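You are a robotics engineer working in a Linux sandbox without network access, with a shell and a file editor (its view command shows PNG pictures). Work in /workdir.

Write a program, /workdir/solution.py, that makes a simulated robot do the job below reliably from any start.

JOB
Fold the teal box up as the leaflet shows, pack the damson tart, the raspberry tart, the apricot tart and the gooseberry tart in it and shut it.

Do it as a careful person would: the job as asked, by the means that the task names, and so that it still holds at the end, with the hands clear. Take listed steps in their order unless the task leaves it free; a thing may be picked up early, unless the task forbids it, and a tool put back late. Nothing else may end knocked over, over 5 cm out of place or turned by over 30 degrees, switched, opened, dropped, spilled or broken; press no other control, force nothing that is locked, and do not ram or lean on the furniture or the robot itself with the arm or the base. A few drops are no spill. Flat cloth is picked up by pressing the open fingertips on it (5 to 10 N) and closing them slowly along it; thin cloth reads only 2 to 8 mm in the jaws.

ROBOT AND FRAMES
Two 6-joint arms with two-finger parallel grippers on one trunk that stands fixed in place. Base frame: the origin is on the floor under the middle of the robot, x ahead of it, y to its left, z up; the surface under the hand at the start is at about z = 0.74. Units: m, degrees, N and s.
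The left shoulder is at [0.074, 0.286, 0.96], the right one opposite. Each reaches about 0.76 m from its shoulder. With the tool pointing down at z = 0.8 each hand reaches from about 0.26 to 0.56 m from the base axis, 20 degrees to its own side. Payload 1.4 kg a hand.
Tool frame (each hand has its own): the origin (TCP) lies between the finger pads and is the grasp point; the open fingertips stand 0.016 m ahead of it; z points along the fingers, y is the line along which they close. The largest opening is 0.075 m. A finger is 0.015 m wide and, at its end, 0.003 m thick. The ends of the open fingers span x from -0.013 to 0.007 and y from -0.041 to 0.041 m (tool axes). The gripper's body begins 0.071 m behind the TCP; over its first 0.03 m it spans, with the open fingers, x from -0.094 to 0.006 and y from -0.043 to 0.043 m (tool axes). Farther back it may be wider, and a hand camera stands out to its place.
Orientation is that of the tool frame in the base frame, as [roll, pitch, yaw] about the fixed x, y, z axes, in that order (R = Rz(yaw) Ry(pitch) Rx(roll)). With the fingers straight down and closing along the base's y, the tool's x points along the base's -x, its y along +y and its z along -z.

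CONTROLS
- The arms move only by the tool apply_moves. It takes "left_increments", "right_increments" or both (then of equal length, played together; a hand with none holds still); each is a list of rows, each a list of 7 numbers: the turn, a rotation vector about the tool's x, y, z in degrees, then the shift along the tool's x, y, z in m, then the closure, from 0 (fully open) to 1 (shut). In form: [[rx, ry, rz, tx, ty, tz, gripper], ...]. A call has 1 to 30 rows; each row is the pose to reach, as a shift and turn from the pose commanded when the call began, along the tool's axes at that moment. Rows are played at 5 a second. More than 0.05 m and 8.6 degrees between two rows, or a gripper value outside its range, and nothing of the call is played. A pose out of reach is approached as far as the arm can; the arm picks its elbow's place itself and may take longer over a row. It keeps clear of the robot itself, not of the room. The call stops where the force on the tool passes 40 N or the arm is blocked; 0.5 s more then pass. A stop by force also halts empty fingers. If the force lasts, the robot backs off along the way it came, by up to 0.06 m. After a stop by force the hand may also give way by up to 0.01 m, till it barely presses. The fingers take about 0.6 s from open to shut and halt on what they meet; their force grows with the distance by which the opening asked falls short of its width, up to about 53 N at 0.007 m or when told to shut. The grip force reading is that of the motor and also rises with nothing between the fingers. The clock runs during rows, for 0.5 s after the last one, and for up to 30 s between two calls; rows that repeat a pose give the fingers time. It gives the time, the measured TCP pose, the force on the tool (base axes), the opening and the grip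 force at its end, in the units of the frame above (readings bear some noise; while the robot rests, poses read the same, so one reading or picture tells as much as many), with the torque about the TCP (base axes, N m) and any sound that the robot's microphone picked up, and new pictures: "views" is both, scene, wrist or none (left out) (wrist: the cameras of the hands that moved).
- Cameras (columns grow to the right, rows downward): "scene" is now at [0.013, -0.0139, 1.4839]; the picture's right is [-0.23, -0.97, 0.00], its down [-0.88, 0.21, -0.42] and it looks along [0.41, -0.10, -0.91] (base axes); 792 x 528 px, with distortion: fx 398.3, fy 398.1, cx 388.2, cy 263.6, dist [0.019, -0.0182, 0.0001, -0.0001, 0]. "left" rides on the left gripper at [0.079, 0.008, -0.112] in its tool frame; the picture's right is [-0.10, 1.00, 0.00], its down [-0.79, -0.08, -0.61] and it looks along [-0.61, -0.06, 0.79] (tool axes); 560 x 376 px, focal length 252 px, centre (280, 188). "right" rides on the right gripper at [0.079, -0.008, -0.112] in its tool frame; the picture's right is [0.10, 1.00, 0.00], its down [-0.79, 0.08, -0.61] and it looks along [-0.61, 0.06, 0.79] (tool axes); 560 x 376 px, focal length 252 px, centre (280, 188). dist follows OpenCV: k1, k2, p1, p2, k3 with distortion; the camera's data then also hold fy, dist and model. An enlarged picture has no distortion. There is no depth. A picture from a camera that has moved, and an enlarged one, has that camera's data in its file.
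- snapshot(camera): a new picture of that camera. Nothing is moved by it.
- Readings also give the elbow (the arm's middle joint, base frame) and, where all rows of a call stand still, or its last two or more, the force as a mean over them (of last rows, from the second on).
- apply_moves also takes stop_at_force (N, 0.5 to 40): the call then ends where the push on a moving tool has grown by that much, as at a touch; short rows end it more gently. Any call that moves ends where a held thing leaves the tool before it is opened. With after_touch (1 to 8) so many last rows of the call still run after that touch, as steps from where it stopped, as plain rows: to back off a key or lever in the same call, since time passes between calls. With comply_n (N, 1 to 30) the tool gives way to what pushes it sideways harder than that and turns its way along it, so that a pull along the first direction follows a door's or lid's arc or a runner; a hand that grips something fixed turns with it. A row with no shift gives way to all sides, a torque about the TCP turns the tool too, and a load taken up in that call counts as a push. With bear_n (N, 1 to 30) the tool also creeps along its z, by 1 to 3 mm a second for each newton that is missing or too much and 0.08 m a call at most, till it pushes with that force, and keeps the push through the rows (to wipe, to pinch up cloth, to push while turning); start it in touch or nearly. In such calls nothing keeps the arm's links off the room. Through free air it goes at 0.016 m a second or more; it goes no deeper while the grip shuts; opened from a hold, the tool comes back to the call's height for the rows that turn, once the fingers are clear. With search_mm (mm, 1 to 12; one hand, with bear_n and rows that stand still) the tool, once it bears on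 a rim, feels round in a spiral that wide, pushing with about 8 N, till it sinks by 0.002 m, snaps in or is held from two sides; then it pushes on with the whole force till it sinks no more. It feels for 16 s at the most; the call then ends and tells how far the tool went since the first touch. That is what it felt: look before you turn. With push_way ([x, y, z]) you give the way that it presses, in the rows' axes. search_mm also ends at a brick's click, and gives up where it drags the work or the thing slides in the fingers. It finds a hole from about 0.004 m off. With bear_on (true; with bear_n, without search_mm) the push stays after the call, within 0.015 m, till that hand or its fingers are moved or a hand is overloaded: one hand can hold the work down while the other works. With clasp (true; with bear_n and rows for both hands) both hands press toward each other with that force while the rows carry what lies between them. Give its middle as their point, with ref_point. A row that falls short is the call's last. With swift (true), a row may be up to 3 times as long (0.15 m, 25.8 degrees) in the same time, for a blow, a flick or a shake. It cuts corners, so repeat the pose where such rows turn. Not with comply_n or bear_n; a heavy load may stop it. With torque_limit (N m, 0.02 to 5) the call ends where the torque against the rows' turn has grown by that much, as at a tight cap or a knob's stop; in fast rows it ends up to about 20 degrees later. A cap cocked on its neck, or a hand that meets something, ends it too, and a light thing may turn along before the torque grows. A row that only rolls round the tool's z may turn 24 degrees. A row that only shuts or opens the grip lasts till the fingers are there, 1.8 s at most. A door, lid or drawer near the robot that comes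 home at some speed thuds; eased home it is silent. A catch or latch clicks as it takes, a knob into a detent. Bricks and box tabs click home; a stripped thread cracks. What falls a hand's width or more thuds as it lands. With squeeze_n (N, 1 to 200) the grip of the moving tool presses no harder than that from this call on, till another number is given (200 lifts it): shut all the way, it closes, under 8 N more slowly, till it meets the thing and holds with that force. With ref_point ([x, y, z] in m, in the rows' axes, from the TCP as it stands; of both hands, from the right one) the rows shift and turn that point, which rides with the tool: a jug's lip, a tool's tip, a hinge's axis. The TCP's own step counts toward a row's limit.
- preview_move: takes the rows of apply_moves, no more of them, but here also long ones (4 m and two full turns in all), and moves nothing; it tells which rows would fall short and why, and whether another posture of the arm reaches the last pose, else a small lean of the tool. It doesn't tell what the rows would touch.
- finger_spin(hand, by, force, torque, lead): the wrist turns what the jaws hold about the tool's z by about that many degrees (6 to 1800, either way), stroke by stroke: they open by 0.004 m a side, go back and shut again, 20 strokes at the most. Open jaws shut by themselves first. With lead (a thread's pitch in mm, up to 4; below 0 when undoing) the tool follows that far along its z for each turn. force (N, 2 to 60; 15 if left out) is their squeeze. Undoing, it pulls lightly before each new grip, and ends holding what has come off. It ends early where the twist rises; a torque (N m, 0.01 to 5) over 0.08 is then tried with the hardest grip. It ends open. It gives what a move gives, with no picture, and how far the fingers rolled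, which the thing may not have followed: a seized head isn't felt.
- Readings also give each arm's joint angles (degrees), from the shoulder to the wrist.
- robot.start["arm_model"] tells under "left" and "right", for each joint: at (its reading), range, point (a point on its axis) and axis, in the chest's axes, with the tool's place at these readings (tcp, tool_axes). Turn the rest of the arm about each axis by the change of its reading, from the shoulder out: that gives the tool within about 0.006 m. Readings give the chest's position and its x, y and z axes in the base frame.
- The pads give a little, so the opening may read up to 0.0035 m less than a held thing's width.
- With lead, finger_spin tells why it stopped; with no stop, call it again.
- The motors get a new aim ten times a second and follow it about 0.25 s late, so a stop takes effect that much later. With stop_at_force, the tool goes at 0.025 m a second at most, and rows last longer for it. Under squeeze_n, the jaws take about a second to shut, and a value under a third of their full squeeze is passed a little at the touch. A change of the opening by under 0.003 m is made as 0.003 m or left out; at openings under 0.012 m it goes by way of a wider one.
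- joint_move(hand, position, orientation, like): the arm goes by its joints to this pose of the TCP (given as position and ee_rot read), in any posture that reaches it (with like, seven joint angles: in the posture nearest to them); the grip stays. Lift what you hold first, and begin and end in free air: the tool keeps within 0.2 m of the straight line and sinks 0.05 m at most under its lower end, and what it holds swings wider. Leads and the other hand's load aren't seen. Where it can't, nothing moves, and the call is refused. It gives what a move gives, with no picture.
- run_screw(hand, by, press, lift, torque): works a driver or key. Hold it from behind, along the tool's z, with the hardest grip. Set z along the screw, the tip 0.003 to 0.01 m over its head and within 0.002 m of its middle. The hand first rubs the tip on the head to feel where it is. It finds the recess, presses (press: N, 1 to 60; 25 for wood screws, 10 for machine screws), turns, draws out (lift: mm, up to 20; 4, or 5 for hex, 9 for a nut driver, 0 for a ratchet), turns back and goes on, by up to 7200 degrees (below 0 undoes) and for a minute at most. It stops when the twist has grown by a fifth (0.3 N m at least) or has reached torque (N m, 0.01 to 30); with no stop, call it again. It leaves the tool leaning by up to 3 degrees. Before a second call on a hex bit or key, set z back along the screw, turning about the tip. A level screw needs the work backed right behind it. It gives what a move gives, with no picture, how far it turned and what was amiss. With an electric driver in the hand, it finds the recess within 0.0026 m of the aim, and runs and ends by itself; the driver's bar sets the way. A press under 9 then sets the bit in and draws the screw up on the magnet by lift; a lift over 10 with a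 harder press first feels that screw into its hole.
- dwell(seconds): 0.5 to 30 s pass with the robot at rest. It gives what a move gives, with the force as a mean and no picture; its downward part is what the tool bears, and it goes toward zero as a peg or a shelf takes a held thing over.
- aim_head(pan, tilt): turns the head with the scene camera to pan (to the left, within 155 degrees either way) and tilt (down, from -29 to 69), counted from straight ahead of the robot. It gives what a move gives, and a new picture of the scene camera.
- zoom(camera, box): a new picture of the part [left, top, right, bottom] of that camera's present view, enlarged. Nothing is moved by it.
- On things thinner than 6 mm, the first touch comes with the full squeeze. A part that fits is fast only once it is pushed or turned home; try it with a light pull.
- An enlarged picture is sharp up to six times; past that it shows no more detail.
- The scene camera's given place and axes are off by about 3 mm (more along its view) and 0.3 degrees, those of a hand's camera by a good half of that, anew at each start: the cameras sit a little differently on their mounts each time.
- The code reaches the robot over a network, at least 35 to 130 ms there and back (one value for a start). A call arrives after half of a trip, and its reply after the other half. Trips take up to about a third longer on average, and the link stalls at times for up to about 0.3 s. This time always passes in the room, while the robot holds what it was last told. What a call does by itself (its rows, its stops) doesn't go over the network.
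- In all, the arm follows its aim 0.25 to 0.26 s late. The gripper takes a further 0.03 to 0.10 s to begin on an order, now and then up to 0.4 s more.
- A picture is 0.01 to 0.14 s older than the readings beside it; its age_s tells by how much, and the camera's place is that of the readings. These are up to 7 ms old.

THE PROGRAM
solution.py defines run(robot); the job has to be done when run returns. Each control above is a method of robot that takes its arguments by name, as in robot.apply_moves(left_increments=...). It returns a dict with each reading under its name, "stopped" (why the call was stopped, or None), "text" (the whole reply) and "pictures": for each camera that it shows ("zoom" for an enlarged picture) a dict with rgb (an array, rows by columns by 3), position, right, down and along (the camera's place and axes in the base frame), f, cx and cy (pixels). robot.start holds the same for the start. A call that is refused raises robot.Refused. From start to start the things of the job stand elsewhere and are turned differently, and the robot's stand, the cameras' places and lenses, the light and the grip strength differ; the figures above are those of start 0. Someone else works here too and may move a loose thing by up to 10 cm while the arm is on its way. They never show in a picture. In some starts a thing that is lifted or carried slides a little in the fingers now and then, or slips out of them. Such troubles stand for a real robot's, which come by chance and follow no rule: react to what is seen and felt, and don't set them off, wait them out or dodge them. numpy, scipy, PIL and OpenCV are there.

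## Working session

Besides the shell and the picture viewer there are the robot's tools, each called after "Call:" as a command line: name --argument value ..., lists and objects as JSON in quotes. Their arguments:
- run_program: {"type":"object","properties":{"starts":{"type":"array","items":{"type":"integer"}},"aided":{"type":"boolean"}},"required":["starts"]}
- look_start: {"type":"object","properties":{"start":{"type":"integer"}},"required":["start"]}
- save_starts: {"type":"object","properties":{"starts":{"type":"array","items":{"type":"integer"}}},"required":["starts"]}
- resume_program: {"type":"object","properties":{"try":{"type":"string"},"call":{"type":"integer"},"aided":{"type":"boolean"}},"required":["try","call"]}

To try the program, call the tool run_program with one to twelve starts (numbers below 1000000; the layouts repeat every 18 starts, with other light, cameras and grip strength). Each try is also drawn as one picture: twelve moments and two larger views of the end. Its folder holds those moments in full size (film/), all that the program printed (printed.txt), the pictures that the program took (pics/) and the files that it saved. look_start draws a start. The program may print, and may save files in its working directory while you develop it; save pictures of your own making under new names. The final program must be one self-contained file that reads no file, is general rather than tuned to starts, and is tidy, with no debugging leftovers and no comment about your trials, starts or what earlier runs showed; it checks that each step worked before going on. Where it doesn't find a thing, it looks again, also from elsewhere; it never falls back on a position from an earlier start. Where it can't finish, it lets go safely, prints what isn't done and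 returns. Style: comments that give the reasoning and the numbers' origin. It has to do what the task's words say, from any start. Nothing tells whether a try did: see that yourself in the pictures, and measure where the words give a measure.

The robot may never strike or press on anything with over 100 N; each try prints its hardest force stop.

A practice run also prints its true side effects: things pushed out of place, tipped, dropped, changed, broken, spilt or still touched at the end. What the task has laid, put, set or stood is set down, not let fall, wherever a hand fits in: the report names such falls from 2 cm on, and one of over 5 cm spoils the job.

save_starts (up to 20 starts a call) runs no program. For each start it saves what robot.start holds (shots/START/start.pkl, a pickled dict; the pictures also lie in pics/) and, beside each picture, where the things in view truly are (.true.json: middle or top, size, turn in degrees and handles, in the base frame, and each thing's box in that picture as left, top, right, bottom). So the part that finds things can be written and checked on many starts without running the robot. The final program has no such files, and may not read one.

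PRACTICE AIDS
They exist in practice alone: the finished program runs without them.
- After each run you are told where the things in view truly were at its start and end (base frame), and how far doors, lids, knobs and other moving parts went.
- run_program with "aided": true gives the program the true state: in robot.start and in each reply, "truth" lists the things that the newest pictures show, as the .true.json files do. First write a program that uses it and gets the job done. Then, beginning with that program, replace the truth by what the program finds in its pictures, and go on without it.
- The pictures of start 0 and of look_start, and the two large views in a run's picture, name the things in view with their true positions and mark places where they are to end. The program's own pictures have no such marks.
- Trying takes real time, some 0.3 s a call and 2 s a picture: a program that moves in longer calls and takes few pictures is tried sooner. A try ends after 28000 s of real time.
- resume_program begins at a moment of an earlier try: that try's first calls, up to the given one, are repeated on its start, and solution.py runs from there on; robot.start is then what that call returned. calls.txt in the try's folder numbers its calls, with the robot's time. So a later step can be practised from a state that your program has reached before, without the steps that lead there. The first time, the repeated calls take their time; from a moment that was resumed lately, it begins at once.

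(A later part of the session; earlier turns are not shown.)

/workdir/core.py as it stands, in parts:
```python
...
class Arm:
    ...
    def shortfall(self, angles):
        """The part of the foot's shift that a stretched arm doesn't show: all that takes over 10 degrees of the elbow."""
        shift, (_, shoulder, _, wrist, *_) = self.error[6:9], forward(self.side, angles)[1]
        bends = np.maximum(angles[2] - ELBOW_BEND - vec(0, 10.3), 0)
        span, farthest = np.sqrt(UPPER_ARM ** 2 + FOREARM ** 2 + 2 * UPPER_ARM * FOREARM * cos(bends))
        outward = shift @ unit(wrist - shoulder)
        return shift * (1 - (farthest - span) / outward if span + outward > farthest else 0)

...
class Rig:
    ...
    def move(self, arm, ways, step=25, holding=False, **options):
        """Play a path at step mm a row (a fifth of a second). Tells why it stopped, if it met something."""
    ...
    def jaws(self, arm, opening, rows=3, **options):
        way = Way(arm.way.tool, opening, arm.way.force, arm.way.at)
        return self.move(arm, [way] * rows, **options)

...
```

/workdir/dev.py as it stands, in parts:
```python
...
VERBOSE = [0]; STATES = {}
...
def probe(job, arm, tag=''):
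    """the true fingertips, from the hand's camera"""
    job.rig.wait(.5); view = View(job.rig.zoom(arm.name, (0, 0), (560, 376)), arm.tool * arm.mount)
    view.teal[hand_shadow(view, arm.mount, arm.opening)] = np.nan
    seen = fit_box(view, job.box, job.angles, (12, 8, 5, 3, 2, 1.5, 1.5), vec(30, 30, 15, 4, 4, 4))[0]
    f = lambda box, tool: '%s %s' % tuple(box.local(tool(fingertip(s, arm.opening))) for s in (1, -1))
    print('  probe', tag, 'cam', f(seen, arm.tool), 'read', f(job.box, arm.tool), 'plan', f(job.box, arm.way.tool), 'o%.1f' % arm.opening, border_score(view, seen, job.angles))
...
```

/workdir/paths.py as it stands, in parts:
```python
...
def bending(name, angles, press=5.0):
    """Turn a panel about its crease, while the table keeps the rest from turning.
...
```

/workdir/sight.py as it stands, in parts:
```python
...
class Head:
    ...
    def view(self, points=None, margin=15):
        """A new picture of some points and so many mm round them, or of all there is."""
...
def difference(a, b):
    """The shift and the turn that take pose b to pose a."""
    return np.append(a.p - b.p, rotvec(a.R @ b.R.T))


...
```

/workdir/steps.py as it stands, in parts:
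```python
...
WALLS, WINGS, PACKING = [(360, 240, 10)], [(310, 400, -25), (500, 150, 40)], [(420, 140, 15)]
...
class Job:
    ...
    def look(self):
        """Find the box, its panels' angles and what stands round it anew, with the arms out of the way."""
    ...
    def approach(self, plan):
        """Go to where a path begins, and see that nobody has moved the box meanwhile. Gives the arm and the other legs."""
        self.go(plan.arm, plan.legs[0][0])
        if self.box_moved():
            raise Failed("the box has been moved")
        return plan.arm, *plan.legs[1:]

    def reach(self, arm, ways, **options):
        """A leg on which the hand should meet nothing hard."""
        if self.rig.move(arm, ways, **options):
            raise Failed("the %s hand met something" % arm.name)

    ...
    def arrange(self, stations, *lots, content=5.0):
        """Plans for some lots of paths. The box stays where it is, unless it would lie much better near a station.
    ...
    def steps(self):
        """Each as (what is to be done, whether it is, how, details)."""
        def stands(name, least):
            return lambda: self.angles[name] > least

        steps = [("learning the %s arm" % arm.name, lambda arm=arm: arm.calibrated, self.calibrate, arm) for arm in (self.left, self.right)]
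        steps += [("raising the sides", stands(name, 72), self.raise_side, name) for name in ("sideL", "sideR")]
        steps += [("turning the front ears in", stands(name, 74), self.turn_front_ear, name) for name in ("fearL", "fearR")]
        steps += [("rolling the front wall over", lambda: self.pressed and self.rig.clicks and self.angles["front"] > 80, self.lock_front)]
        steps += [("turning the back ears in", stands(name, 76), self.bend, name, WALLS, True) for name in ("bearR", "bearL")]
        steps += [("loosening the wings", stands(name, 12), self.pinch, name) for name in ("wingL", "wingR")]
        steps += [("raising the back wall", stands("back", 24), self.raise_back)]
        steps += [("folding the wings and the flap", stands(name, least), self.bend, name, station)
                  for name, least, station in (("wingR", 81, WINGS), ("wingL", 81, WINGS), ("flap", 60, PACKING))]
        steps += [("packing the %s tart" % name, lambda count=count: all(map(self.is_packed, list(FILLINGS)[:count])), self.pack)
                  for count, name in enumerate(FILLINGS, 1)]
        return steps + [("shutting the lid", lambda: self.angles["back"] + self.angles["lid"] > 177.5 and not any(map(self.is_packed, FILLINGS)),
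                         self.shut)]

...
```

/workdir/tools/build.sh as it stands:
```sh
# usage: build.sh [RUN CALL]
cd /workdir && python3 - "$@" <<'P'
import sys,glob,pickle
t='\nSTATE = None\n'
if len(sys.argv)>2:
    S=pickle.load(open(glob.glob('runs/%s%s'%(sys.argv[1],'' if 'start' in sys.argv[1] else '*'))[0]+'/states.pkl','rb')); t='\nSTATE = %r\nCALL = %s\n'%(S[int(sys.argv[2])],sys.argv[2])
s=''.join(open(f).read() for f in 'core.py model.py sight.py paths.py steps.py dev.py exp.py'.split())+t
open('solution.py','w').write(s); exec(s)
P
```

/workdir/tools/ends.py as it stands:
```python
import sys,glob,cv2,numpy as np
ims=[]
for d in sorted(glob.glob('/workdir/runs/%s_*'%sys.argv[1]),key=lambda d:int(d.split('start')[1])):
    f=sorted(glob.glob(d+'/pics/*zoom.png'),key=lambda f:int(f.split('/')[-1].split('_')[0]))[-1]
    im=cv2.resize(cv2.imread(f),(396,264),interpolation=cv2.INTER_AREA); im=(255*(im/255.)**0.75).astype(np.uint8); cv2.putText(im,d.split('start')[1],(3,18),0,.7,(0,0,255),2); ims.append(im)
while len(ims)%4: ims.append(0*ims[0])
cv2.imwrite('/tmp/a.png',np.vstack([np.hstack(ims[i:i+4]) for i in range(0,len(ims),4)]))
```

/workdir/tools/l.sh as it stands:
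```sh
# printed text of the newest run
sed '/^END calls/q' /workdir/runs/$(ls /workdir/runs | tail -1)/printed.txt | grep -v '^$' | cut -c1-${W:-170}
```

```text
truly, at the start (base frame, m): teal box middle [0.435, 0.058, 0.741], turned 6.0 degrees; damson tart middle [0.435, -0.321, 0.761], turned -39.0 degrees; teal box inside top [0.435, 0.06, 0.743], turned 6.0 degrees; raspberry tart middle [0.501, -0.374, 0.761], turned -16.0 degrees; apricot tart middle [0.492, -0.251, 0.761], turned 7.0 degrees; gooseberry tart middle [0.557, -0.304, 0.761], turned 30.0 degrees; teal box left side middle [0.33, 0.048, 0.741], turned to 0.0 degrees (shut 90.0, open 0.0); teal box left front ear middle [0.341, -0.064, 0.741], turned to -0.0 degrees (shut 90.0, open 0.0); teal box left back ear middle [0.319, 0.158, 0.741], turned to 0.0 degrees (shut 90.0, open 0.0); teal box front wall middle [0.446, -0.052, 0.741], turned to -0.0 degrees (shut 90.0, open 0.0); teal box wall top middle [0.448, -0.079, 0.741], turned to -0.0 degrees (shut 90.0, open 0.0); teal box back wall middle [0.424, 0.169, 0.741], turned to -0.0 degrees (shut 90.0, open 0.0); teal box inner wall middle [0.451, -0.106, 0.741], turned to 0.0 degrees (shut 90.0, open 0.0); teal box left lid wing middle [0.319, 0.268, 0.741], turned to 0.0 degrees (shut 90.0, open 0.0); cooling board middle [0.496, -0.312, 0.746], turned -39.0 degrees; teal box right side middle [0.54, 0.069, 0.741], turned to 0.0 degrees (shut 90.0, open 0.0)
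truly, at the end (base frame, m): teal box middle [0.428, 0.139, 0.741], turned 15.0 degrees; damson tart middle [0.452, 0.183, 0.752], turned -37.0 degrees; raspberry tart middle [0.472, 0.114, 0.752], turned -31.0 degrees; apricot tart middle [0.386, 0.163, 0.752], turned 37.0 degrees; gooseberry tart middle [0.403, 0.095, 0.752], turned 15.0 degrees
truly, parts that move: teal box left side turns from 90 (shut) to 0 (open) degrees: 0 at the start, 0 to 133.1 on the way, 89.4 at the end; teal box left front ear turns from 90 (shut) to 0 (open) degrees: -0 at the start, -0.3 to 147.5 on the way, 89.6 at the end; teal box left back ear turns from 90 (shut) to 0 (open) degrees: 0 at the start, -0.1 to 149.9 on the way, 89.4 at the end; teal box front wall turns from 90 (shut) to 0 (open) degrees: -0 at the start, -0 to 90.8 on the way, 89.4 at the end; teal box wall top turns from 90 (shut) to 0 (open) degrees: -0 at the start, -0 to 97.3 on the way, 86.8 at the end; teal box back wall turns from 90 (shut) to 0 (open) degrees: -0 at the start, -0.7 to 90.5 on the way, 87.4 at the end; teal box inner wall turns from 90 (shut) to 0 (open) degrees: 0 at the start, 0 to 105.7 on the way, 92.3 at the end; teal box left lid wing turns from 90 (shut) to 0 (open) degrees: 0 at the start, 0 to 147.6 on the way, 87.8 at the end



































































































































































































































































































































































































































































































































































































































































































































































































































































































































































































































































































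



















































































































































































































































































































































































































































































































































































































































































































































































































































































































































































































































































































































































































































































































































































































































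#638 s95 (427 139 15) back=87 lid=97 flap=91

start 130: the program ran to its end; ended at 1755 s after 689 calls; force stops 0; side effects: none; picture: runs/116_start130/film.png
truly, at the start (base frame, m): teal box middle [0.325, 0.297, 0.741], turned 14.0 degrees; damson tart middle [0.512, -0.078, 0.761], turned -174.0 degrees; teal box inside top [0.324, 0.298, 0.743], turned 14.0 degrees; raspberry tart middle [0.429, -0.087, 0.761], turned -151.0 degrees; apricot tart middle [0.522, -0.167, 0.761], turned -128.0 degrees; gooseberry tart middle [0.438, -0.176, 0.761], turned -105.0 degrees; teal box inner wall middle [0.365, 0.136, 0.741], turned to 0.0 degrees (shut 90.0, open 0.0); teal box wall top middle [0.358, 0.163, 0.741], turned to -0.0 degrees (shut 90.0, open 0.0); teal box left front ear middle [0.25, 0.162, 0.741], turned to -0.0 degrees (shut 90.0, open 0.0); teal box front wall middle [0.352, 0.189, 0.741], turned to -0.0 degrees (shut 90.0, open 0.0); teal box left side middle [0.222, 0.271, 0.741], turned to 0.0 degrees (shut 90.0, open 0.0); teal box right front ear middle [0.454, 0.213, 0.741], turned to -0.0 degrees (shut 90.0, open 0.0); teal box right side middle [0.427, 0.322, 0.741], turned to 0.0 degrees (shut 90.0, open 0.0); teal box left back ear middle [0.195, 0.378, 0.741], turned to 0.0 degrees (shut 90.0, open 0.0); teal box back wall middle [0.298, 0.404, 0.741], turned to -0.0 degrees (shut 90.0, open 0.0); cooling board middle [0.475, -0.127, 0.746], turned -174.0 degrees
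truly, at the end (base frame, m): teal box middle [0.422, 0.143, 0.741], turned 15.0 degrees; damson tart middle [0.448, 0.187, 0.752], turned -174.0 degrees; teal box inside top [0.422, 0.145, 0.743], turned 15.0 degrees; raspberry tart middle [0.467, 0.118, 0.752], turned -166.0 degrees; apricot tart middle [0.379, 0.169, 0.752], turned -113.0 degrees; gooseberry tart middle [0.4, 0.098, 0.752], turned 0.0 degrees; wooden peg middle [0.3, -0.92, 0.748], turned -75.0 degrees
truly, parts that move: teal box inner wall turns from 90 (shut) to 0 (open) degrees: 0 at the start, 0 to 103.7 on the way, 92.7 at the end; teal box wall top turns from 90 (shut) to 0 (open) degrees: -0 at the start, -0 to 97.2 on the way, 86.4 at the end; teal box left front ear turns from 90 (shut) to 0 (open) degrees: -0 at the start, -1.1 to 148.3 on the way, 89.6 at the end; teal box front wall turns from 90 (shut) to 0 (open) degrees: -0 at the start, -0 to 90.9 on the way, 89.4 at the end; teal box left side turns from 90 (shut) to 0 (open) degrees: 0 at the start, 0 to 132.2 on the way, 89.3 at the end; teal box right front ear turns from 90 (shut) to 0 (open) degrees: -0 at the start, -0 to 142.7 on the way, 89.6 at the end; teal box right side turns from 90 (shut) to 0 (open) degrees: 0 at the start, 0 to 133.5 on the way, 89.5 at the end; teal box left back ear turns from 90 (shut) to 0 (open) degrees: 0 at the start, -0.6 to 148.8 on the way, 89.4 at the end



































































































































































































































































































































































































































































































































































































































































































































































































































































































































































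



















































































































































































































































































































































































































































































































































































































































































































































































































































































































































































































































































































































































































































































































































































































































































































































































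#689 s95 (422 143 15) back=89 lid=90 flap=90

start 131: the program ran to its end; ended at 1508 s after 613 calls; force stops 1, the hardest at 40 N; side effects: none; picture: runs/116_start131/film.png
truly, at the start (base frame, m): teal box middle [0.426, 0.081, 0.741], turned -25.0 degrees; damson tart middle [0.359, -0.348, 0.761], turned 38.0 degrees; teal box inside top [0.427, 0.083, 0.743], turned -25.0 degrees; raspberry tart middle [0.425, -0.296, 0.761], turned 61.0 degrees; apricot tart middle [0.304, -0.276, 0.761], turned 84.0 degrees; gooseberry tart middle [0.37, -0.225, 0.761], turned 107.0 degrees; teal box left front ear middle [0.283, 0.024, 0.741], turned to -0.0 degrees (shut 90.0, open 0.0); teal box front wall middle [0.38, -0.019, 0.741], turned to -0.0 degrees (shut 90.0, open 0.0); teal box wall top middle [0.368, -0.044, 0.741], turned to -0.0 degrees (shut 90.0, open 0.0); teal box inner wall middle [0.357, -0.069, 0.741], turned to 0.0 degrees (shut 90.0, open 0.0); teal box left side middle [0.331, 0.126, 0.741], turned to 0.0 degrees (shut 90.0, open 0.0); cooling board middle [0.364, -0.286, 0.746], turned 38.0 degrees; teal box right front ear middle [0.475, -0.065, 0.741], turned to -0.0 degrees (shut 90.0, open 0.0); teal box left back ear middle [0.377, 0.226, 0.741], turned to 0.0 degrees (shut 90.0, open 0.0); teal box right side middle [0.522, 0.037, 0.741], turned to 0.0 degrees (shut 90.0, open 0.0); teal box back wall middle [0.473, 0.182, 0.741], turned to -0.0 degrees (shut 90.0, open 0.0)
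truly, at the end (base frame, m): teal box middle [0.425, 0.146, 0.741], turned 15.0 degrees; damson tart middle [0.449, 0.188, 0.752], turned 38.0 degrees; raspberry tart middle [0.468, 0.121, 0.752], turned 46.0 degrees; apricot tart middle [0.384, 0.17, 0.752], turned 83.0 degrees; gooseberry tart middle [0.4, 0.104, 0.752], turned 92.0 degrees
truly, parts that move: teal box left front ear turns from 90 (shut) to 0 (open) degrees: -0 at the start, -0.6 to 149.2 on the way, 89.6 at the end; teal box front wall turns from 90 (shut) to 0 (open) degrees: -0 at the start, -0 to 90.8 on the way, 89.4 at the end; teal box wall top turns from 90 (shut) to 0 (open) degrees: -0 at the start, -0 to 97.4 on the way, 87.2 at the end; teal box inner wall turns from 90 (shut) to 0 (open) degrees: 0 at the start, 0 to 105.1 on the way, 91.9 at the end; teal box left side turns from 90 (shut) to 0 (open) degrees: 0 at the start, 0 to 132.4 on the way, 89.5 at the end; teal box right front ear turns from 90 (shut) to 0 (open) degrees: -0 at the start, -0.1 to 145.2 on the way, 89.6 at the end; teal box left back ear turns from 90 (shut) to 0 (open) degrees: 0 at the start, -0.5 to 149.1 on the way, 89.4 at the end; teal box right side turns from 90 (shut) to 0 (open) degrees: 0 at the start, 0 to 134.2 on the way, 89.2 at the end




































































































































































































































































































































































































































































































































































































































































































































































































































































































































































































































































































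


















































































































































































































































































































































































































































































































































































































































































































































































































































































































































































































































































































































































































































































































































































































































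#613 s95 (423 144 15) back=90 lid=90 flap=90

start 135: the program ran to its end; ended at 1505 s after 620 calls; force stops 0; side effects: none; picture: runs/116_start135/film.png
truly, at the start (base frame, m): teal box middle [0.341, 0.189, 0.741], turned 35.0 degrees; damson tart middle [0.388, -0.19, 0.761], turned -64.0 degrees; teal box inside top [0.34, 0.191, 0.743], turned 35.0 degrees; raspberry tart middle [0.424, -0.266, 0.761], turned -41.0 degrees; apricot tart middle [0.469, -0.151, 0.761], turned -18.0 degrees; gooseberry tart middle [0.505, -0.227, 0.761], turned 5.0 degrees; teal box left side middle [0.254, 0.129, 0.741], turned to 0.0 degrees (shut 90.0, open 0.0); teal box left front ear middle [0.318, 0.037, 0.741], turned to -0.0 degrees (shut 90.0, open 0.0); teal box front wall middle [0.404, 0.098, 0.741], turned to -0.0 degrees (shut 90.0, open 0.0); teal box wall top middle [0.42, 0.076, 0.741], turned to -0.0 degrees (shut 90.0, open 0.0); teal box inner wall middle [0.435, 0.053, 0.741], turned to 0.0 degrees (shut 90.0, open 0.0); teal box left back ear middle [0.192, 0.22, 0.741], turned to 0.0 degrees (shut 90.0, open 0.0); teal box back wall middle [0.278, 0.28, 0.741], turned to -0.0 degrees (shut 90.0, open 0.0); teal box right side middle [0.428, 0.249, 0.741], turned to -0.0 degrees (shut 90.0, open 0.0); teal box right front ear middle [0.492, 0.157, 0.741], turned to -0.0 degrees (shut 90.0, open 0.0); cooling board middle [0.446, -0.209, 0.746], turned -64.0 degrees
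truly, at the end (base frame, m): teal box middle [0.425, 0.147, 0.741], turned 13.0 degrees; damson tart middle [0.447, 0.189, 0.752], turned -63.0 degrees; teal box inside top [0.425, 0.149, 0.743], turned 13.0 degrees; raspberry tart middle [0.466, 0.121, 0.752], turned -56.0 degrees; apricot tart middle [0.382, 0.173, 0.752], turned 12.0 degrees; gooseberry tart middle [0.397, 0.105, 0.752], turned -10.0 degrees
truly, parts that move: teal box left side turns from 90 (shut) to 0 (open) degrees: 0 at the start, 0 to 133 on the way, 89.6 at the end; teal box left front ear turns from 90 (shut) to 0 (open) degrees: -0 at the start, -1 to 147.9 on the way, 89.6 at the end; teal box front wall turns from 90 (shut) to 0 (open) degrees: -0 at the start, -0 to 91 on the way, 89.4 at the end; teal box wall top turns from 90 (shut) to 0 (open) degrees: -0 at the start, -0 to 97.2 on the way, 87 at the end; teal box inner wall turns from 90 (shut) to 0 (open) degrees: 0 at the start, 0 to 106.1 on the way, 92.1 at the end; teal box left back ear turns from 90 (shut) to 0 (open) degrees: 0 at the start, -2.4 to 150 on the way, 89.4 at the end; teal box back wall turns from 90 (shut) to 0 (open) degrees: -0 at the start, -1.3 to 90.5 on the way, 88 at the end; teal box right side turns from 90 (shut) to 0 (open) degrees: -0 at the start, -0 to 133.5 on the way, 89.6 at the end















































































































































































































































































































































































































































































































































































































































































































































































































































































































































































































































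







































































































































































































































































































































































































































































































































































































































































































































































































































































































































































































































































































































































































































































































































































































































































































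#620 s94 (420 145 14) back=88 lid=95 flap=90

start 137: the program ran to its end; ended at 1700 s after 687 calls; force stops 1, the hardest at 40 N; side effects: none; picture: runs/116_start137/film.png
truly, at the start (base frame, m): teal box middle [0.344, 0.268, 0.741], turned -15.0 degrees; damson tart middle [0.503, -0.049, 0.761], turned -169.0 degrees; teal box inside top [0.344, 0.27, 0.743], turned -15.0 degrees; raspberry tart middle [0.421, -0.064, 0.761], turned -146.0 degrees; apricot tart middle [0.52, -0.137, 0.761], turned -123.0 degrees; gooseberry tart middle [0.437, -0.153, 0.761], turned -100.0 degrees; teal box front wall middle [0.316, 0.161, 0.741], turned to -0.0 degrees (shut 90.0, open 0.0); teal box wall top middle [0.309, 0.135, 0.741], turned to -0.0 degrees (shut 90.0, open 0.0); teal box left side middle [0.242, 0.295, 0.741], turned to 0.0 degrees (shut 90.0, open 0.0); teal box left front ear middle [0.213, 0.186, 0.741], turned to -0.0 degrees (shut 90.0, open 0.0); teal box inner wall middle [0.302, 0.109, 0.741], turned to 0.0 degrees (shut 90.0, open 0.0); teal box right side middle [0.446, 0.241, 0.741], turned to 0.0 degrees (shut 90.0, open 0.0); teal box right front ear middle [0.417, 0.132, 0.741], turned to -0.0 degrees (shut 90.0, open 0.0); teal box back wall middle [0.372, 0.375, 0.741], turned to -0.0 degrees (shut 90.0, open 0.0); teal box left back ear middle [0.27, 0.402, 0.741], turned to 0.0 degrees (shut 90.0, open 0.0); teal box right back ear middle [0.474, 0.348, 0.741], turned to 0.0 degrees (shut 90.0, open 0.0)
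truly, at the end (base frame, m): teal box middle [0.426, 0.138, 0.741], turned 14.0 degrees; damson tart middle [0.453, 0.184, 0.752], turned -154.0 degrees; teal box inside top [0.426, 0.14, 0.743], turned 14.0 degrees; raspberry tart middle [0.383, 0.165, 0.752], turned -131.0 degrees; apricot tart middle [0.473, 0.114, 0.752], turned -138.0 degrees; gooseberry tart middle [0.402, 0.097, 0.752], turned -56.0 degrees; wooden peg middle [0.301, -0.92, 0.748], turned -75.0 degrees
truly, parts that move: teal box front wall turns from 90 (shut) to 0 (open) degrees: -0 at the start, -0 to 90.8 on the way, 89.4 at the end; teal box wall top turns from 90 (shut) to 0 (open) degrees: -0 at the start, -0 to 96.7 on the way, 85.5 at the end; teal box left side turns from 90 (shut) to 0 (open) degrees: 0 at the start, -0.1 to 132.6 on the way, 89.6 at the end; teal box left front ear turns from 90 (shut) to 0 (open) degrees: -0 at the start, -0.4 to 147.5 on the way, 89.6 at the end; teal box inner wall turns from 90 (shut) to 0 (open) degrees: 0 at the start, 0 to 104.6 on the way, 93.6 at the end; teal box right side turns from 90 (shut) to 0 (open) degrees: 0 at the start, 0 to 133.2 on the way, 89.5 at the end; teal box right front ear turns from 90 (shut) to 0 (open) degrees: -0 at the start, -0 to 146.2 on the way, 89.6 at the end; teal box back wall turns from 90 (shut) to 0 (open) degrees: -0 at the start, -0.4 to 90.5 on the way, 87.5 at the end































































































































































































































































































































































































































































































































































































































































































































































































































































































































































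























































































































































































































































































































































































































































































































































































































































































































































































































































































































































































































































































































































































































































































































































































































































































































































































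#687 s96 (423 137 15) back=87 lid=95 flap=90

start 138: the program ran to its end; ended at 1603 s after 644 calls; force stops 1, the hardest at 40 N; side effects: none; picture: runs/116_start138/film.png
truly, at the start (base frame, m): teal box middle [0.434, 0.338, 0.741], turned -5.0 degrees; damson tart middle [0.392, 0.015, 0.761], turned -149.0 degrees; teal box inside top [0.434, 0.34, 0.743], turned -5.0 degrees; raspberry tart middle [0.319, -0.028, 0.761], turned -126.0 degrees; apricot tart middle [0.438, -0.063, 0.761], turned -103.0 degrees; gooseberry tart middle [0.365, -0.105, 0.761], turned -80.0 degrees; cooling board middle [0.379, -0.045, 0.746], turned -149.0 degrees; teal box left front ear middle [0.319, 0.235, 0.741], turned to -0.0 degrees (shut 90.0, open 0.0); teal box wall top middle [0.421, 0.2, 0.741], turned to -0.0 degrees (shut 90.0, open 0.0); teal box inner wall middle [0.419, 0.173, 0.741], turned to 0.0 degrees (shut 90.0, open 0.0); teal box front wall middle [0.424, 0.228, 0.741], turned to -0.0 degrees (shut 90.0, open 0.0); teal box left side middle [0.329, 0.347, 0.741], turned to 0.0 degrees (shut 90.0, open 0.0); teal box right front ear middle [0.529, 0.216, 0.741], turned to -0.0 degrees (shut 90.0, open 0.0); teal box right side middle [0.539, 0.328, 0.741], turned to 0.0 degrees (shut 90.0, open 0.0); teal box left back ear middle [0.339, 0.457, 0.741], turned to 0.0 degrees (shut 90.0, open 0.0); teal box back wall middle [0.444, 0.448, 0.741], turned to -0.0 degrees (shut 90.0, open 0.0)
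truly, at the end (base frame, m): teal box middle [0.424, 0.182, 0.741], turned 4.0 degrees; damson tart middle [0.461, 0.151, 0.752], turned -86.0 degrees; teal box inside top [0.424, 0.184, 0.743], turned 4.0 degrees; raspberry tart middle [0.389, 0.214, 0.752], turned -141.0 degrees; apricot tart middle [0.393, 0.143, 0.752], turned -13.0 degrees; gooseberry tart middle [0.454, 0.223, 0.752], turned -65.0 degrees; wooden peg middle [0.351, -0.87, 0.748], turned -75.0 degrees
truly, parts that move: teal box left front ear turns from 90 (shut) to 0 (open) degrees: -0 at the start, -0.6 to 148.8 on the way, 89.6 at the end; teal box wall top turns from 90 (shut) to 0 (open) degrees: -0 at the start, -0 to 97.6 on the way, 86.3 at the end; teal box inner wall turns from 90 (shut) to 0 (open) degrees: 0 at the start, 0 to 104.9 on the way, 92.9 at the end; teal box front wall turns from 90 (shut) to 0 (open) degrees: -0 at the start, -0 to 90.9 on the way, 89.4 at the end; teal box left side turns from 90 (shut) to 0 (open) degrees: 0 at the start, 0 to 132.8 on the way, 89.5 at the end; teal box right front ear turns from 90 (shut) to 0 (open) degrees: -0 at the start, -0.1 to 146.7 on the way, 89.6 at the end; teal box right side turns from 90 (shut) to 0 (open) degrees: 0 at the start, 0 to 133.5 on the way, 89.5 at the end; teal box left back ear turns from 90 (shut) to 0 (open) degrees: 0 at the start, 0 to 149.3 on the way, 89.4 at the end


































































































































































































































































































































































































































































































































































































































































































































































































































































































































































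





















































































































































































































































































































































































































































































































































































































































































































































































































































































































































































































































































































































































































































































































































































































































































































































































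#644 s98 (418 183 5) back=89 lid=91 flap=88
```

```bash
cd /workdir; sed '/^END calls/q' runs/116_start114/printed.txt | grep -v '^$' | grep -v '^    ' | tr '\n' ' ' | sed 's/folding the wings and the flap/!!/g' | cut -c150-3200; echo; python3 tools/ends.py 116
```

```text
350 217 -36) == sideL   pinch l8 #113 s93 (353 217 -36) sideL=11   pinch l8 #128 s93 (362 213 -35) sideL=15   ->(400 220 15) #143 s97 (418 222 14) sideL=21   bend l6 #159 s97 (418 222 14) sideL=48   bend l7 #175 s93 (417 223 14) sideL=78 == sideR   pinch l8    STOP #181 row 9 (left hand): force 40 N  o46.3/74.9 g0.0/0.1 #188 s96 (407 222 14) sideR=14   ->(350 220 25) #203 s89 (354 221 25)   bend l4 #218 s89 (354 214 25) sideR=43   bend l7 #234 s90 (358 214 25) sideR=78 == fearL   ->(360 240 10) #249 s95 (361 239 10)   bend l8 #265 s92 (358 241 12) fearL=86 == fearR   ->(360 240 5) #280 s96 (360 240 6)   bend l5 #296 s96 (365 246 2) fearR=85 == rolling the front wall over   roll_front l8 r4 #336 s98 (367 244 2) front=90 clicks 2   lock_front l8 #346 s98 (367 244 2) == bearR   bend r6 l6 #368 s97 (369 244 2) bearR=88 == bearL   bend r6 l8 #390 s98 (369 245 2) bearL=88 == wingL   pinch l8 #402 s98 (372 244 1) wingL=14 == wingR   pinch l8 #414 s98 (371 245 2) wingR=15 == raising the back wall   raise_back l4 #430 s99 (371 244 2) back=29(31) == wingR   bend l4 #445 s98 (372 246 2) wingR=86 == wingL   ->(310 400 -25) #459 s95 (310 395 -25)   bend l6 #473 s94 (310 393 -27)   bend l6 #487 s93 (308 390 -29) back=25(28)   bend l6 #501 s93 (305 387 -34)   bend l6 #515 s92 (302 386 -37)   bend l6 #529 s93 (302 385 -38)   bend l6 #543 s92 (301 384 -40)   bend l6 #557 s91 (301 384 -40)   bend l6 #571 s91 (300 383 -42)   bend l6 #585 s89 (299 383 -43)   bend l6 #599 s89 (299 383 -43)   bend l6 #613 s87 (298 382 -45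)   bend l6 #627 s87 (298 382 -45) FAILED !! END calls 627 real 1676s 
```

View /tmp/a.png

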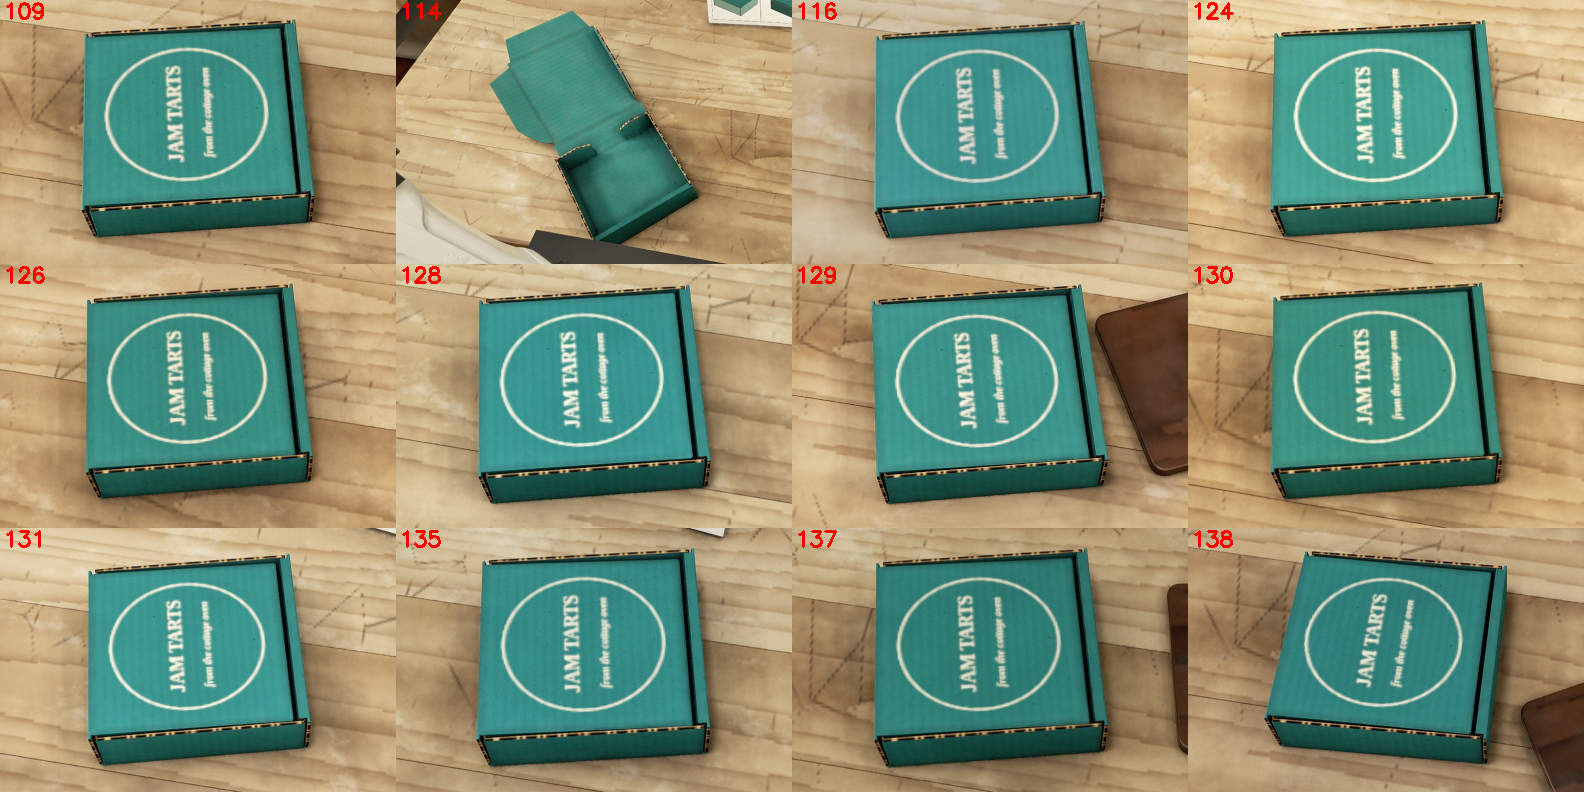

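```bash
cd /workdir && cat > exp.py <<'E'
def main(job):
    job.look(); VERBOSE[0] = 1; rig = job.rig
    print(job.left.error)
    plan, = job.arrange(WINGS, bending('wingL', job.angles))
    arm, around, out, back, away = job.approach(plan)
    def info(tag):
        print(tag, 'q', arm.q, 'short', arm.shortfall(arm.q + arm.error[:6]), 'astray', difference(arm.told, arm.read)); probe(job, arm, tag)
        job.head.view(job.box(np.array(list(itertools.product((-170, 0), (150, 330), (0, 160))), float)), 5)
    info('hover')
    job.reach(arm, around, step=10, squeeze_n=30); info('around')
    rig.jaws(arm, 0, rows=1); info('shut')
    rig.move(arm, out[:1], step=4, holding=True); info('out')
E
sh tools/build.sh 116_start114 459
```

```text
(no output)
```

Call:
resume_program --try "116_start114" --call 459 --aided true

```text
start 114: the program ran to its end; ended at 1184 s after 23 calls; force stops 1, the hardest at 40 N; side effects: none; picture: runs/117_start114/film.png
truly, at the start (base frame, m): teal box middle [0.347, 0.221, 0.741], turned -36.0 degrees; damson tart middle [0.572, -0.27, 0.761], turned 91.0 degrees; teal box inside top [0.348, 0.222, 0.743], turned -36.0 degrees; raspberry tart middle [0.57, -0.186, 0.761], turned 114.0 degrees; apricot tart middle [0.482, -0.272, 0.761], turned 137.0 degrees; gooseberry tart middle [0.48, -0.188, 0.761], turned 160.0 degrees; teal box front wall middle [0.282, 0.132, 0.741], turned to -0.0 degrees (shut 90.0, open 0.0); teal box right front ear middle [0.366, 0.068, 0.741], turned to -0.0 degrees (shut 90.0, open 0.0); teal box wall top middle [0.265, 0.109, 0.741], turned to -0.0 degrees (shut 90.0, open 0.0); teal box inner wall middle [0.249, 0.088, 0.741], turned to 0.0 degrees (shut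 90.0, open 0.0); teal box right side middle [0.432, 0.158, 0.741], turned to 0.0 degrees (shut 90.0, open 0.0); teal box left front ear middle [0.195, 0.193, 0.741], turned to -0.0 degrees (shut 90.0, open 0.0); teal box left side middle [0.262, 0.283, 0.741], turned to 0.0 degrees (shut 90.0, open 0.0); teal box back wall middle [0.413, 0.31, 0.741], turned to -0.0 degrees (shut 90.0, open 0.0); teal box right back ear middle [0.497, 0.247, 0.741], turned to 0.0 degrees (shut 90.0, open 0.0); teal box left back ear middle [0.327, 0.372, 0.741], turned to 0.0 degrees (shut 90.0, open 0.0)
truly, at the end (base frame, m): teal box middle [0.306, 0.399, 0.741], turned -25.0 degrees; damson tart middle [0.572, -0.27, 0.761], turned 91.0 degrees; teal box inside top [0.307, 0.4, 0.743], turned -25.0 degrees; raspberry tart middle [0.57, -0.186, 0.761], turned 114.0 degrees; apricot tart middle [0.482, -0.272, 0.761], turned 137.0 degrees; gooseberry tart middle [0.48, -0.188, 0.761], turned 160.0 degrees; teal box left lid wing middle [0.304, 0.622, 0.808], turned to 13.8 degrees (shut 90.0, open 0.0); teal box lid middle [0.39, 0.581, 0.802], turned to -1.9 degrees (shut 90.0, open 0.0); teal box left back ear middle [0.292, 0.498, 0.766], turned to 87.2 degrees (shut 90.0, open 0.0); teal box lid flap middle [0.427, 0.663, 0.849], turned to 1.4 degrees (shut 90.0, open 0.0); teal box back wall middle [0.351, 0.497, 0.753], turned to 29.2 degrees (shut 90.0, open 0.0); teal box left side middle [0.232, 0.433, 0.766], turned to 89.3 degrees (shut 90.0, open 0.0); teal box right lid wing middle [0.459, 0.544, 0.82], turned to 86.2 degrees (shut 90.0, open 0.0); teal box right back ear middle [0.391, 0.453, 0.766], turned to 87.7 degrees (shut 90.0, open 0.0); teal box right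 side middle [0.381, 0.365, 0.766], turned to 89.7 degrees (shut 90.0, open 0.0); teal box inner wall middle [0.273, 0.326, 0.766], turned to 92.0 degrees (shut 90.0, open 0.0)
truly, parts that move: teal box front wall turns from 90 (shut) to 0 (open) degrees: -0 at the start, -0 to 90.9 on the way, 89.4 at the end; teal box right front ear turns from 90 (shut) to 0 (open) degrees: -0 at the start, -0.4 to 147 on the way, 89.6 at the end; teal box wall top turns from 90 (shut) to 0 (open) degrees: -0 at the start, -0 to 96.8 on the way, 87.1 at the end; teal box inner wall turns from 90 (shut) to 0 (open) degrees: 0 at the start, 0 to 105.2 on the way, 92 at the end; teal box right side turns from 90 (shut) to 0 (open) degrees: 0 at the start, 0 to 133.6 on the way, 89.7 at the end; teal box left front ear turns from 90 (shut) to 0 (open) degrees: -0 at the start, -0.9 to 148.6 on the way, 89.6 at the end; teal box left side turns from 90 (shut) to 0 (open) degrees: 0 at the start, 0 to 132.8 on the way, 89.3 at the end; teal box back wall turns from 90 (shut) to 0 (open) degrees: -0 at the start, -0.5 to 78.2 on the way, 29.2 at the end


























































































































































































































































































































































































































































































































































































































































































































































































































































































































































































































































































































































































































































































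































































































































































































































































































































































































































































































































































































































































































































































































































































































































































































































































































































































































































































































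  main l6
```

```bash
cd /workdir && W=220 sh tools/l.sh; ls runs/117_start114/pics | grep png | tr '\n' ' '; cat tools/mont.py
```

```text
#465 s95 (310 395 -25) front=90 back=27(30) bearR=89 wingR=86 bearL=88 wingL=13 clicks 2
[ 0.1 -0.1  1.1  6.   0.7  0.  32.9 -6.6 -3.7 -0.2 -0.6]
  main l6
hover q [-89.6  38.6 122.6 -16.7  12.2  -7.9] short [ 0. -0. -0.] astray [-0.9 -1.2 -1.1 -0.1 -0.3 -0.3]
  probe hover cam [-153.3  205.5   67.9] [-141.3  193.2   90.2] read [-132.6  200.5   65.9] [-120.5  188.4   88.2] plan [-132.7  199.2   65.4] [-120.8  187.    87.7] o28.1 [63.7  9.9]
    main:l at [-96.9 210.1  71.1] e [ 0.1 -0.2  1.1] F [-0.  2. -3.] o10.1 g0 top=86 
around q [-84.3  41.4 125.6 -39.4  14.9   9.6] short [ 0. -0. -0.] astray [ 0.   0.2 -1.   0.1  0.   0. ]
  probe around cam [-118.   204.3   62.2] [-113.7  200.    70.3] read [-99.  212.1  67. ] [-94.7 207.8  75. ] plan [-99.1 212.4  66. ] [-94.8 208.1  74.1] o10.1 [20.7  5.9]
    main:l at [-96.9 210.1  70.9] e [ 0.1 -0.2  0.9] F [-1. -0. -0.] o0.0 g8  
shut q [-84.3  41.4 125.6 -39.4  14.9   9.6] short [ 0. -0. -0.] astray [ 0.   0.2 -0.8  0.1  0.   0. ]
  probe shut cam [-116.9  203.3   67.2] [-116.9  203.3   67.2] read [-96.9 210.1  70.9] [-96.9 210.1  70.9] plan [-96.9 210.3  70. ] [-96.9 210.3  70. ] o0.0 [23.3  7.2]
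    main:l at [-95.4 207.5  74.4] e [-0.3  0.1 -0.8] F [-1.  3. -2.] o0.0 g9  
out q [-84.2  40.5 126.5 -39.6  14.9   9.8] short [ 0. -0. -0.] astray [ 0.3 -0.3  0.9  0.1  0.1  0.1]
  probe out cam [-114.4  203.8   71.7] [-114.4  203.8   71.7] read [-95.4 207.5  74.3] [-95.4 207.5  74.3] plan [-95.1 207.4  75.3] [-95.1 207.4  75.3] o0.0 [25.7  2.4]
END calls 482 real 22s
513_zoom.png 517_scene.png 518_zoom.png 519_zoom.png 521_zoom.png 523_zoom.png 524_zoom.png 527_zoom.png 528_zoom.png 531_zoom.png 532_zoom.png 535_zoom.png 536_zoom.png import sys,cv2,glob,numpy as np
# usage: mont.py run pattern cols [width] [first] [last]
run=sorted(glob.glob('runs/'+sys.argv[1]+'*'))[-1]
fs=sorted(sum([glob.glob(run+'/pics/*'+p+'.png') for p in sys.argv[2].split(',')],[])); cols=int(sys.argv[3]); w=int(sys.argv[4]) if len(sys.argv)>4 else 792
if len(sys.argv)>5: fs=fs[int(sys.argv[5]):(int(sys.argv[6]) if len(sys.argv)>6 else None)]
ims=[]
for f in fs:
    im=cv2.resize(cv2.imread(f),(w,w*2//3),interpolation=cv2.INTER_AREA); im=(255*(im/255.)**0.7).astype(np.uint8)
    cv2.putText(im,f.split('/')[-1][:-4],(3,14),0,0.5,(0,255,255),1); ims.append(im)
while len(ims)%cols: ims.append(0*ims[0])
cv2.imwrite('/tmp/a.png',np.vstack([np.hstack(ims[i:i+cols]) for i in range(0,len(ims),cols)]))
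```

```bash
cd /workdir && python3 tools/mont.py 117 523_zoom,524_zoom,527_zoom,528_zoom 2 560; grep -n "def fit_arm" -A48 sight.py
```

```text
420:def fit_arm(arm, shots, box):
421-    """Set an arm's errors and its camera's mount from shots (angles read, picture) of the blank.
422-
423-    Gives the number of shots that agree with them.
424-    """
425-    q, picture = shots[0]
426-    arm.mount = camera_mount([picture for _, picture in shots], forward(arm.side, q)[0].inverse() * given_frame(picture))
427-    views = [View(picture, None) for _, picture in shots]
428-    hidden = hand_shadow(views[0], arm.mount, FULL_OPENING)
429-    for _ in range(2):
430-        sightings = []
431-        for (q, _), view in zip(shots, views):
432-            view.frame, view.teal[hidden] = arm.true(q) * arm.mount, np.nan
433-            seen, certainty = sight_blank(view, box)
434-            # The joints' friction puts each pose off a little, which counts the more the farther the blank is.
435-            lever = np.eye(6)
436-            lever[:3, 3:] = np.radians(np.cross(np.eye(3), seen.p - arm.true(q).p)).T
437-            doubt = 4 * np.linalg.inv(certainty) + lever @ np.diag(VIEW_NOISE ** 2) @ lever.T
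438-            sightings.append((q, arm.true(q).inverse() * seen, np.linalg.inv(np.linalg.cholesky(doubt))))
439-
440-        def misfits(error):
441-            arm.correct(error)
442-            return np.array([weight @ difference(arm.true(q) * seen, box) for q, seen, weight in sightings])
443-
444-        for loss in ("soft_l1", "cauchy"):
445-            arm.correct(least_squares(lambda error: np.append(misfits(error), (error - USUAL_ERROR) / ERROR_SPREAD),
446-                                      arm.error, loss=loss, f_scale=2).x)
447-    return int((np.abs(misfits(arm.error)).max(1) < 4.5).sum())
```

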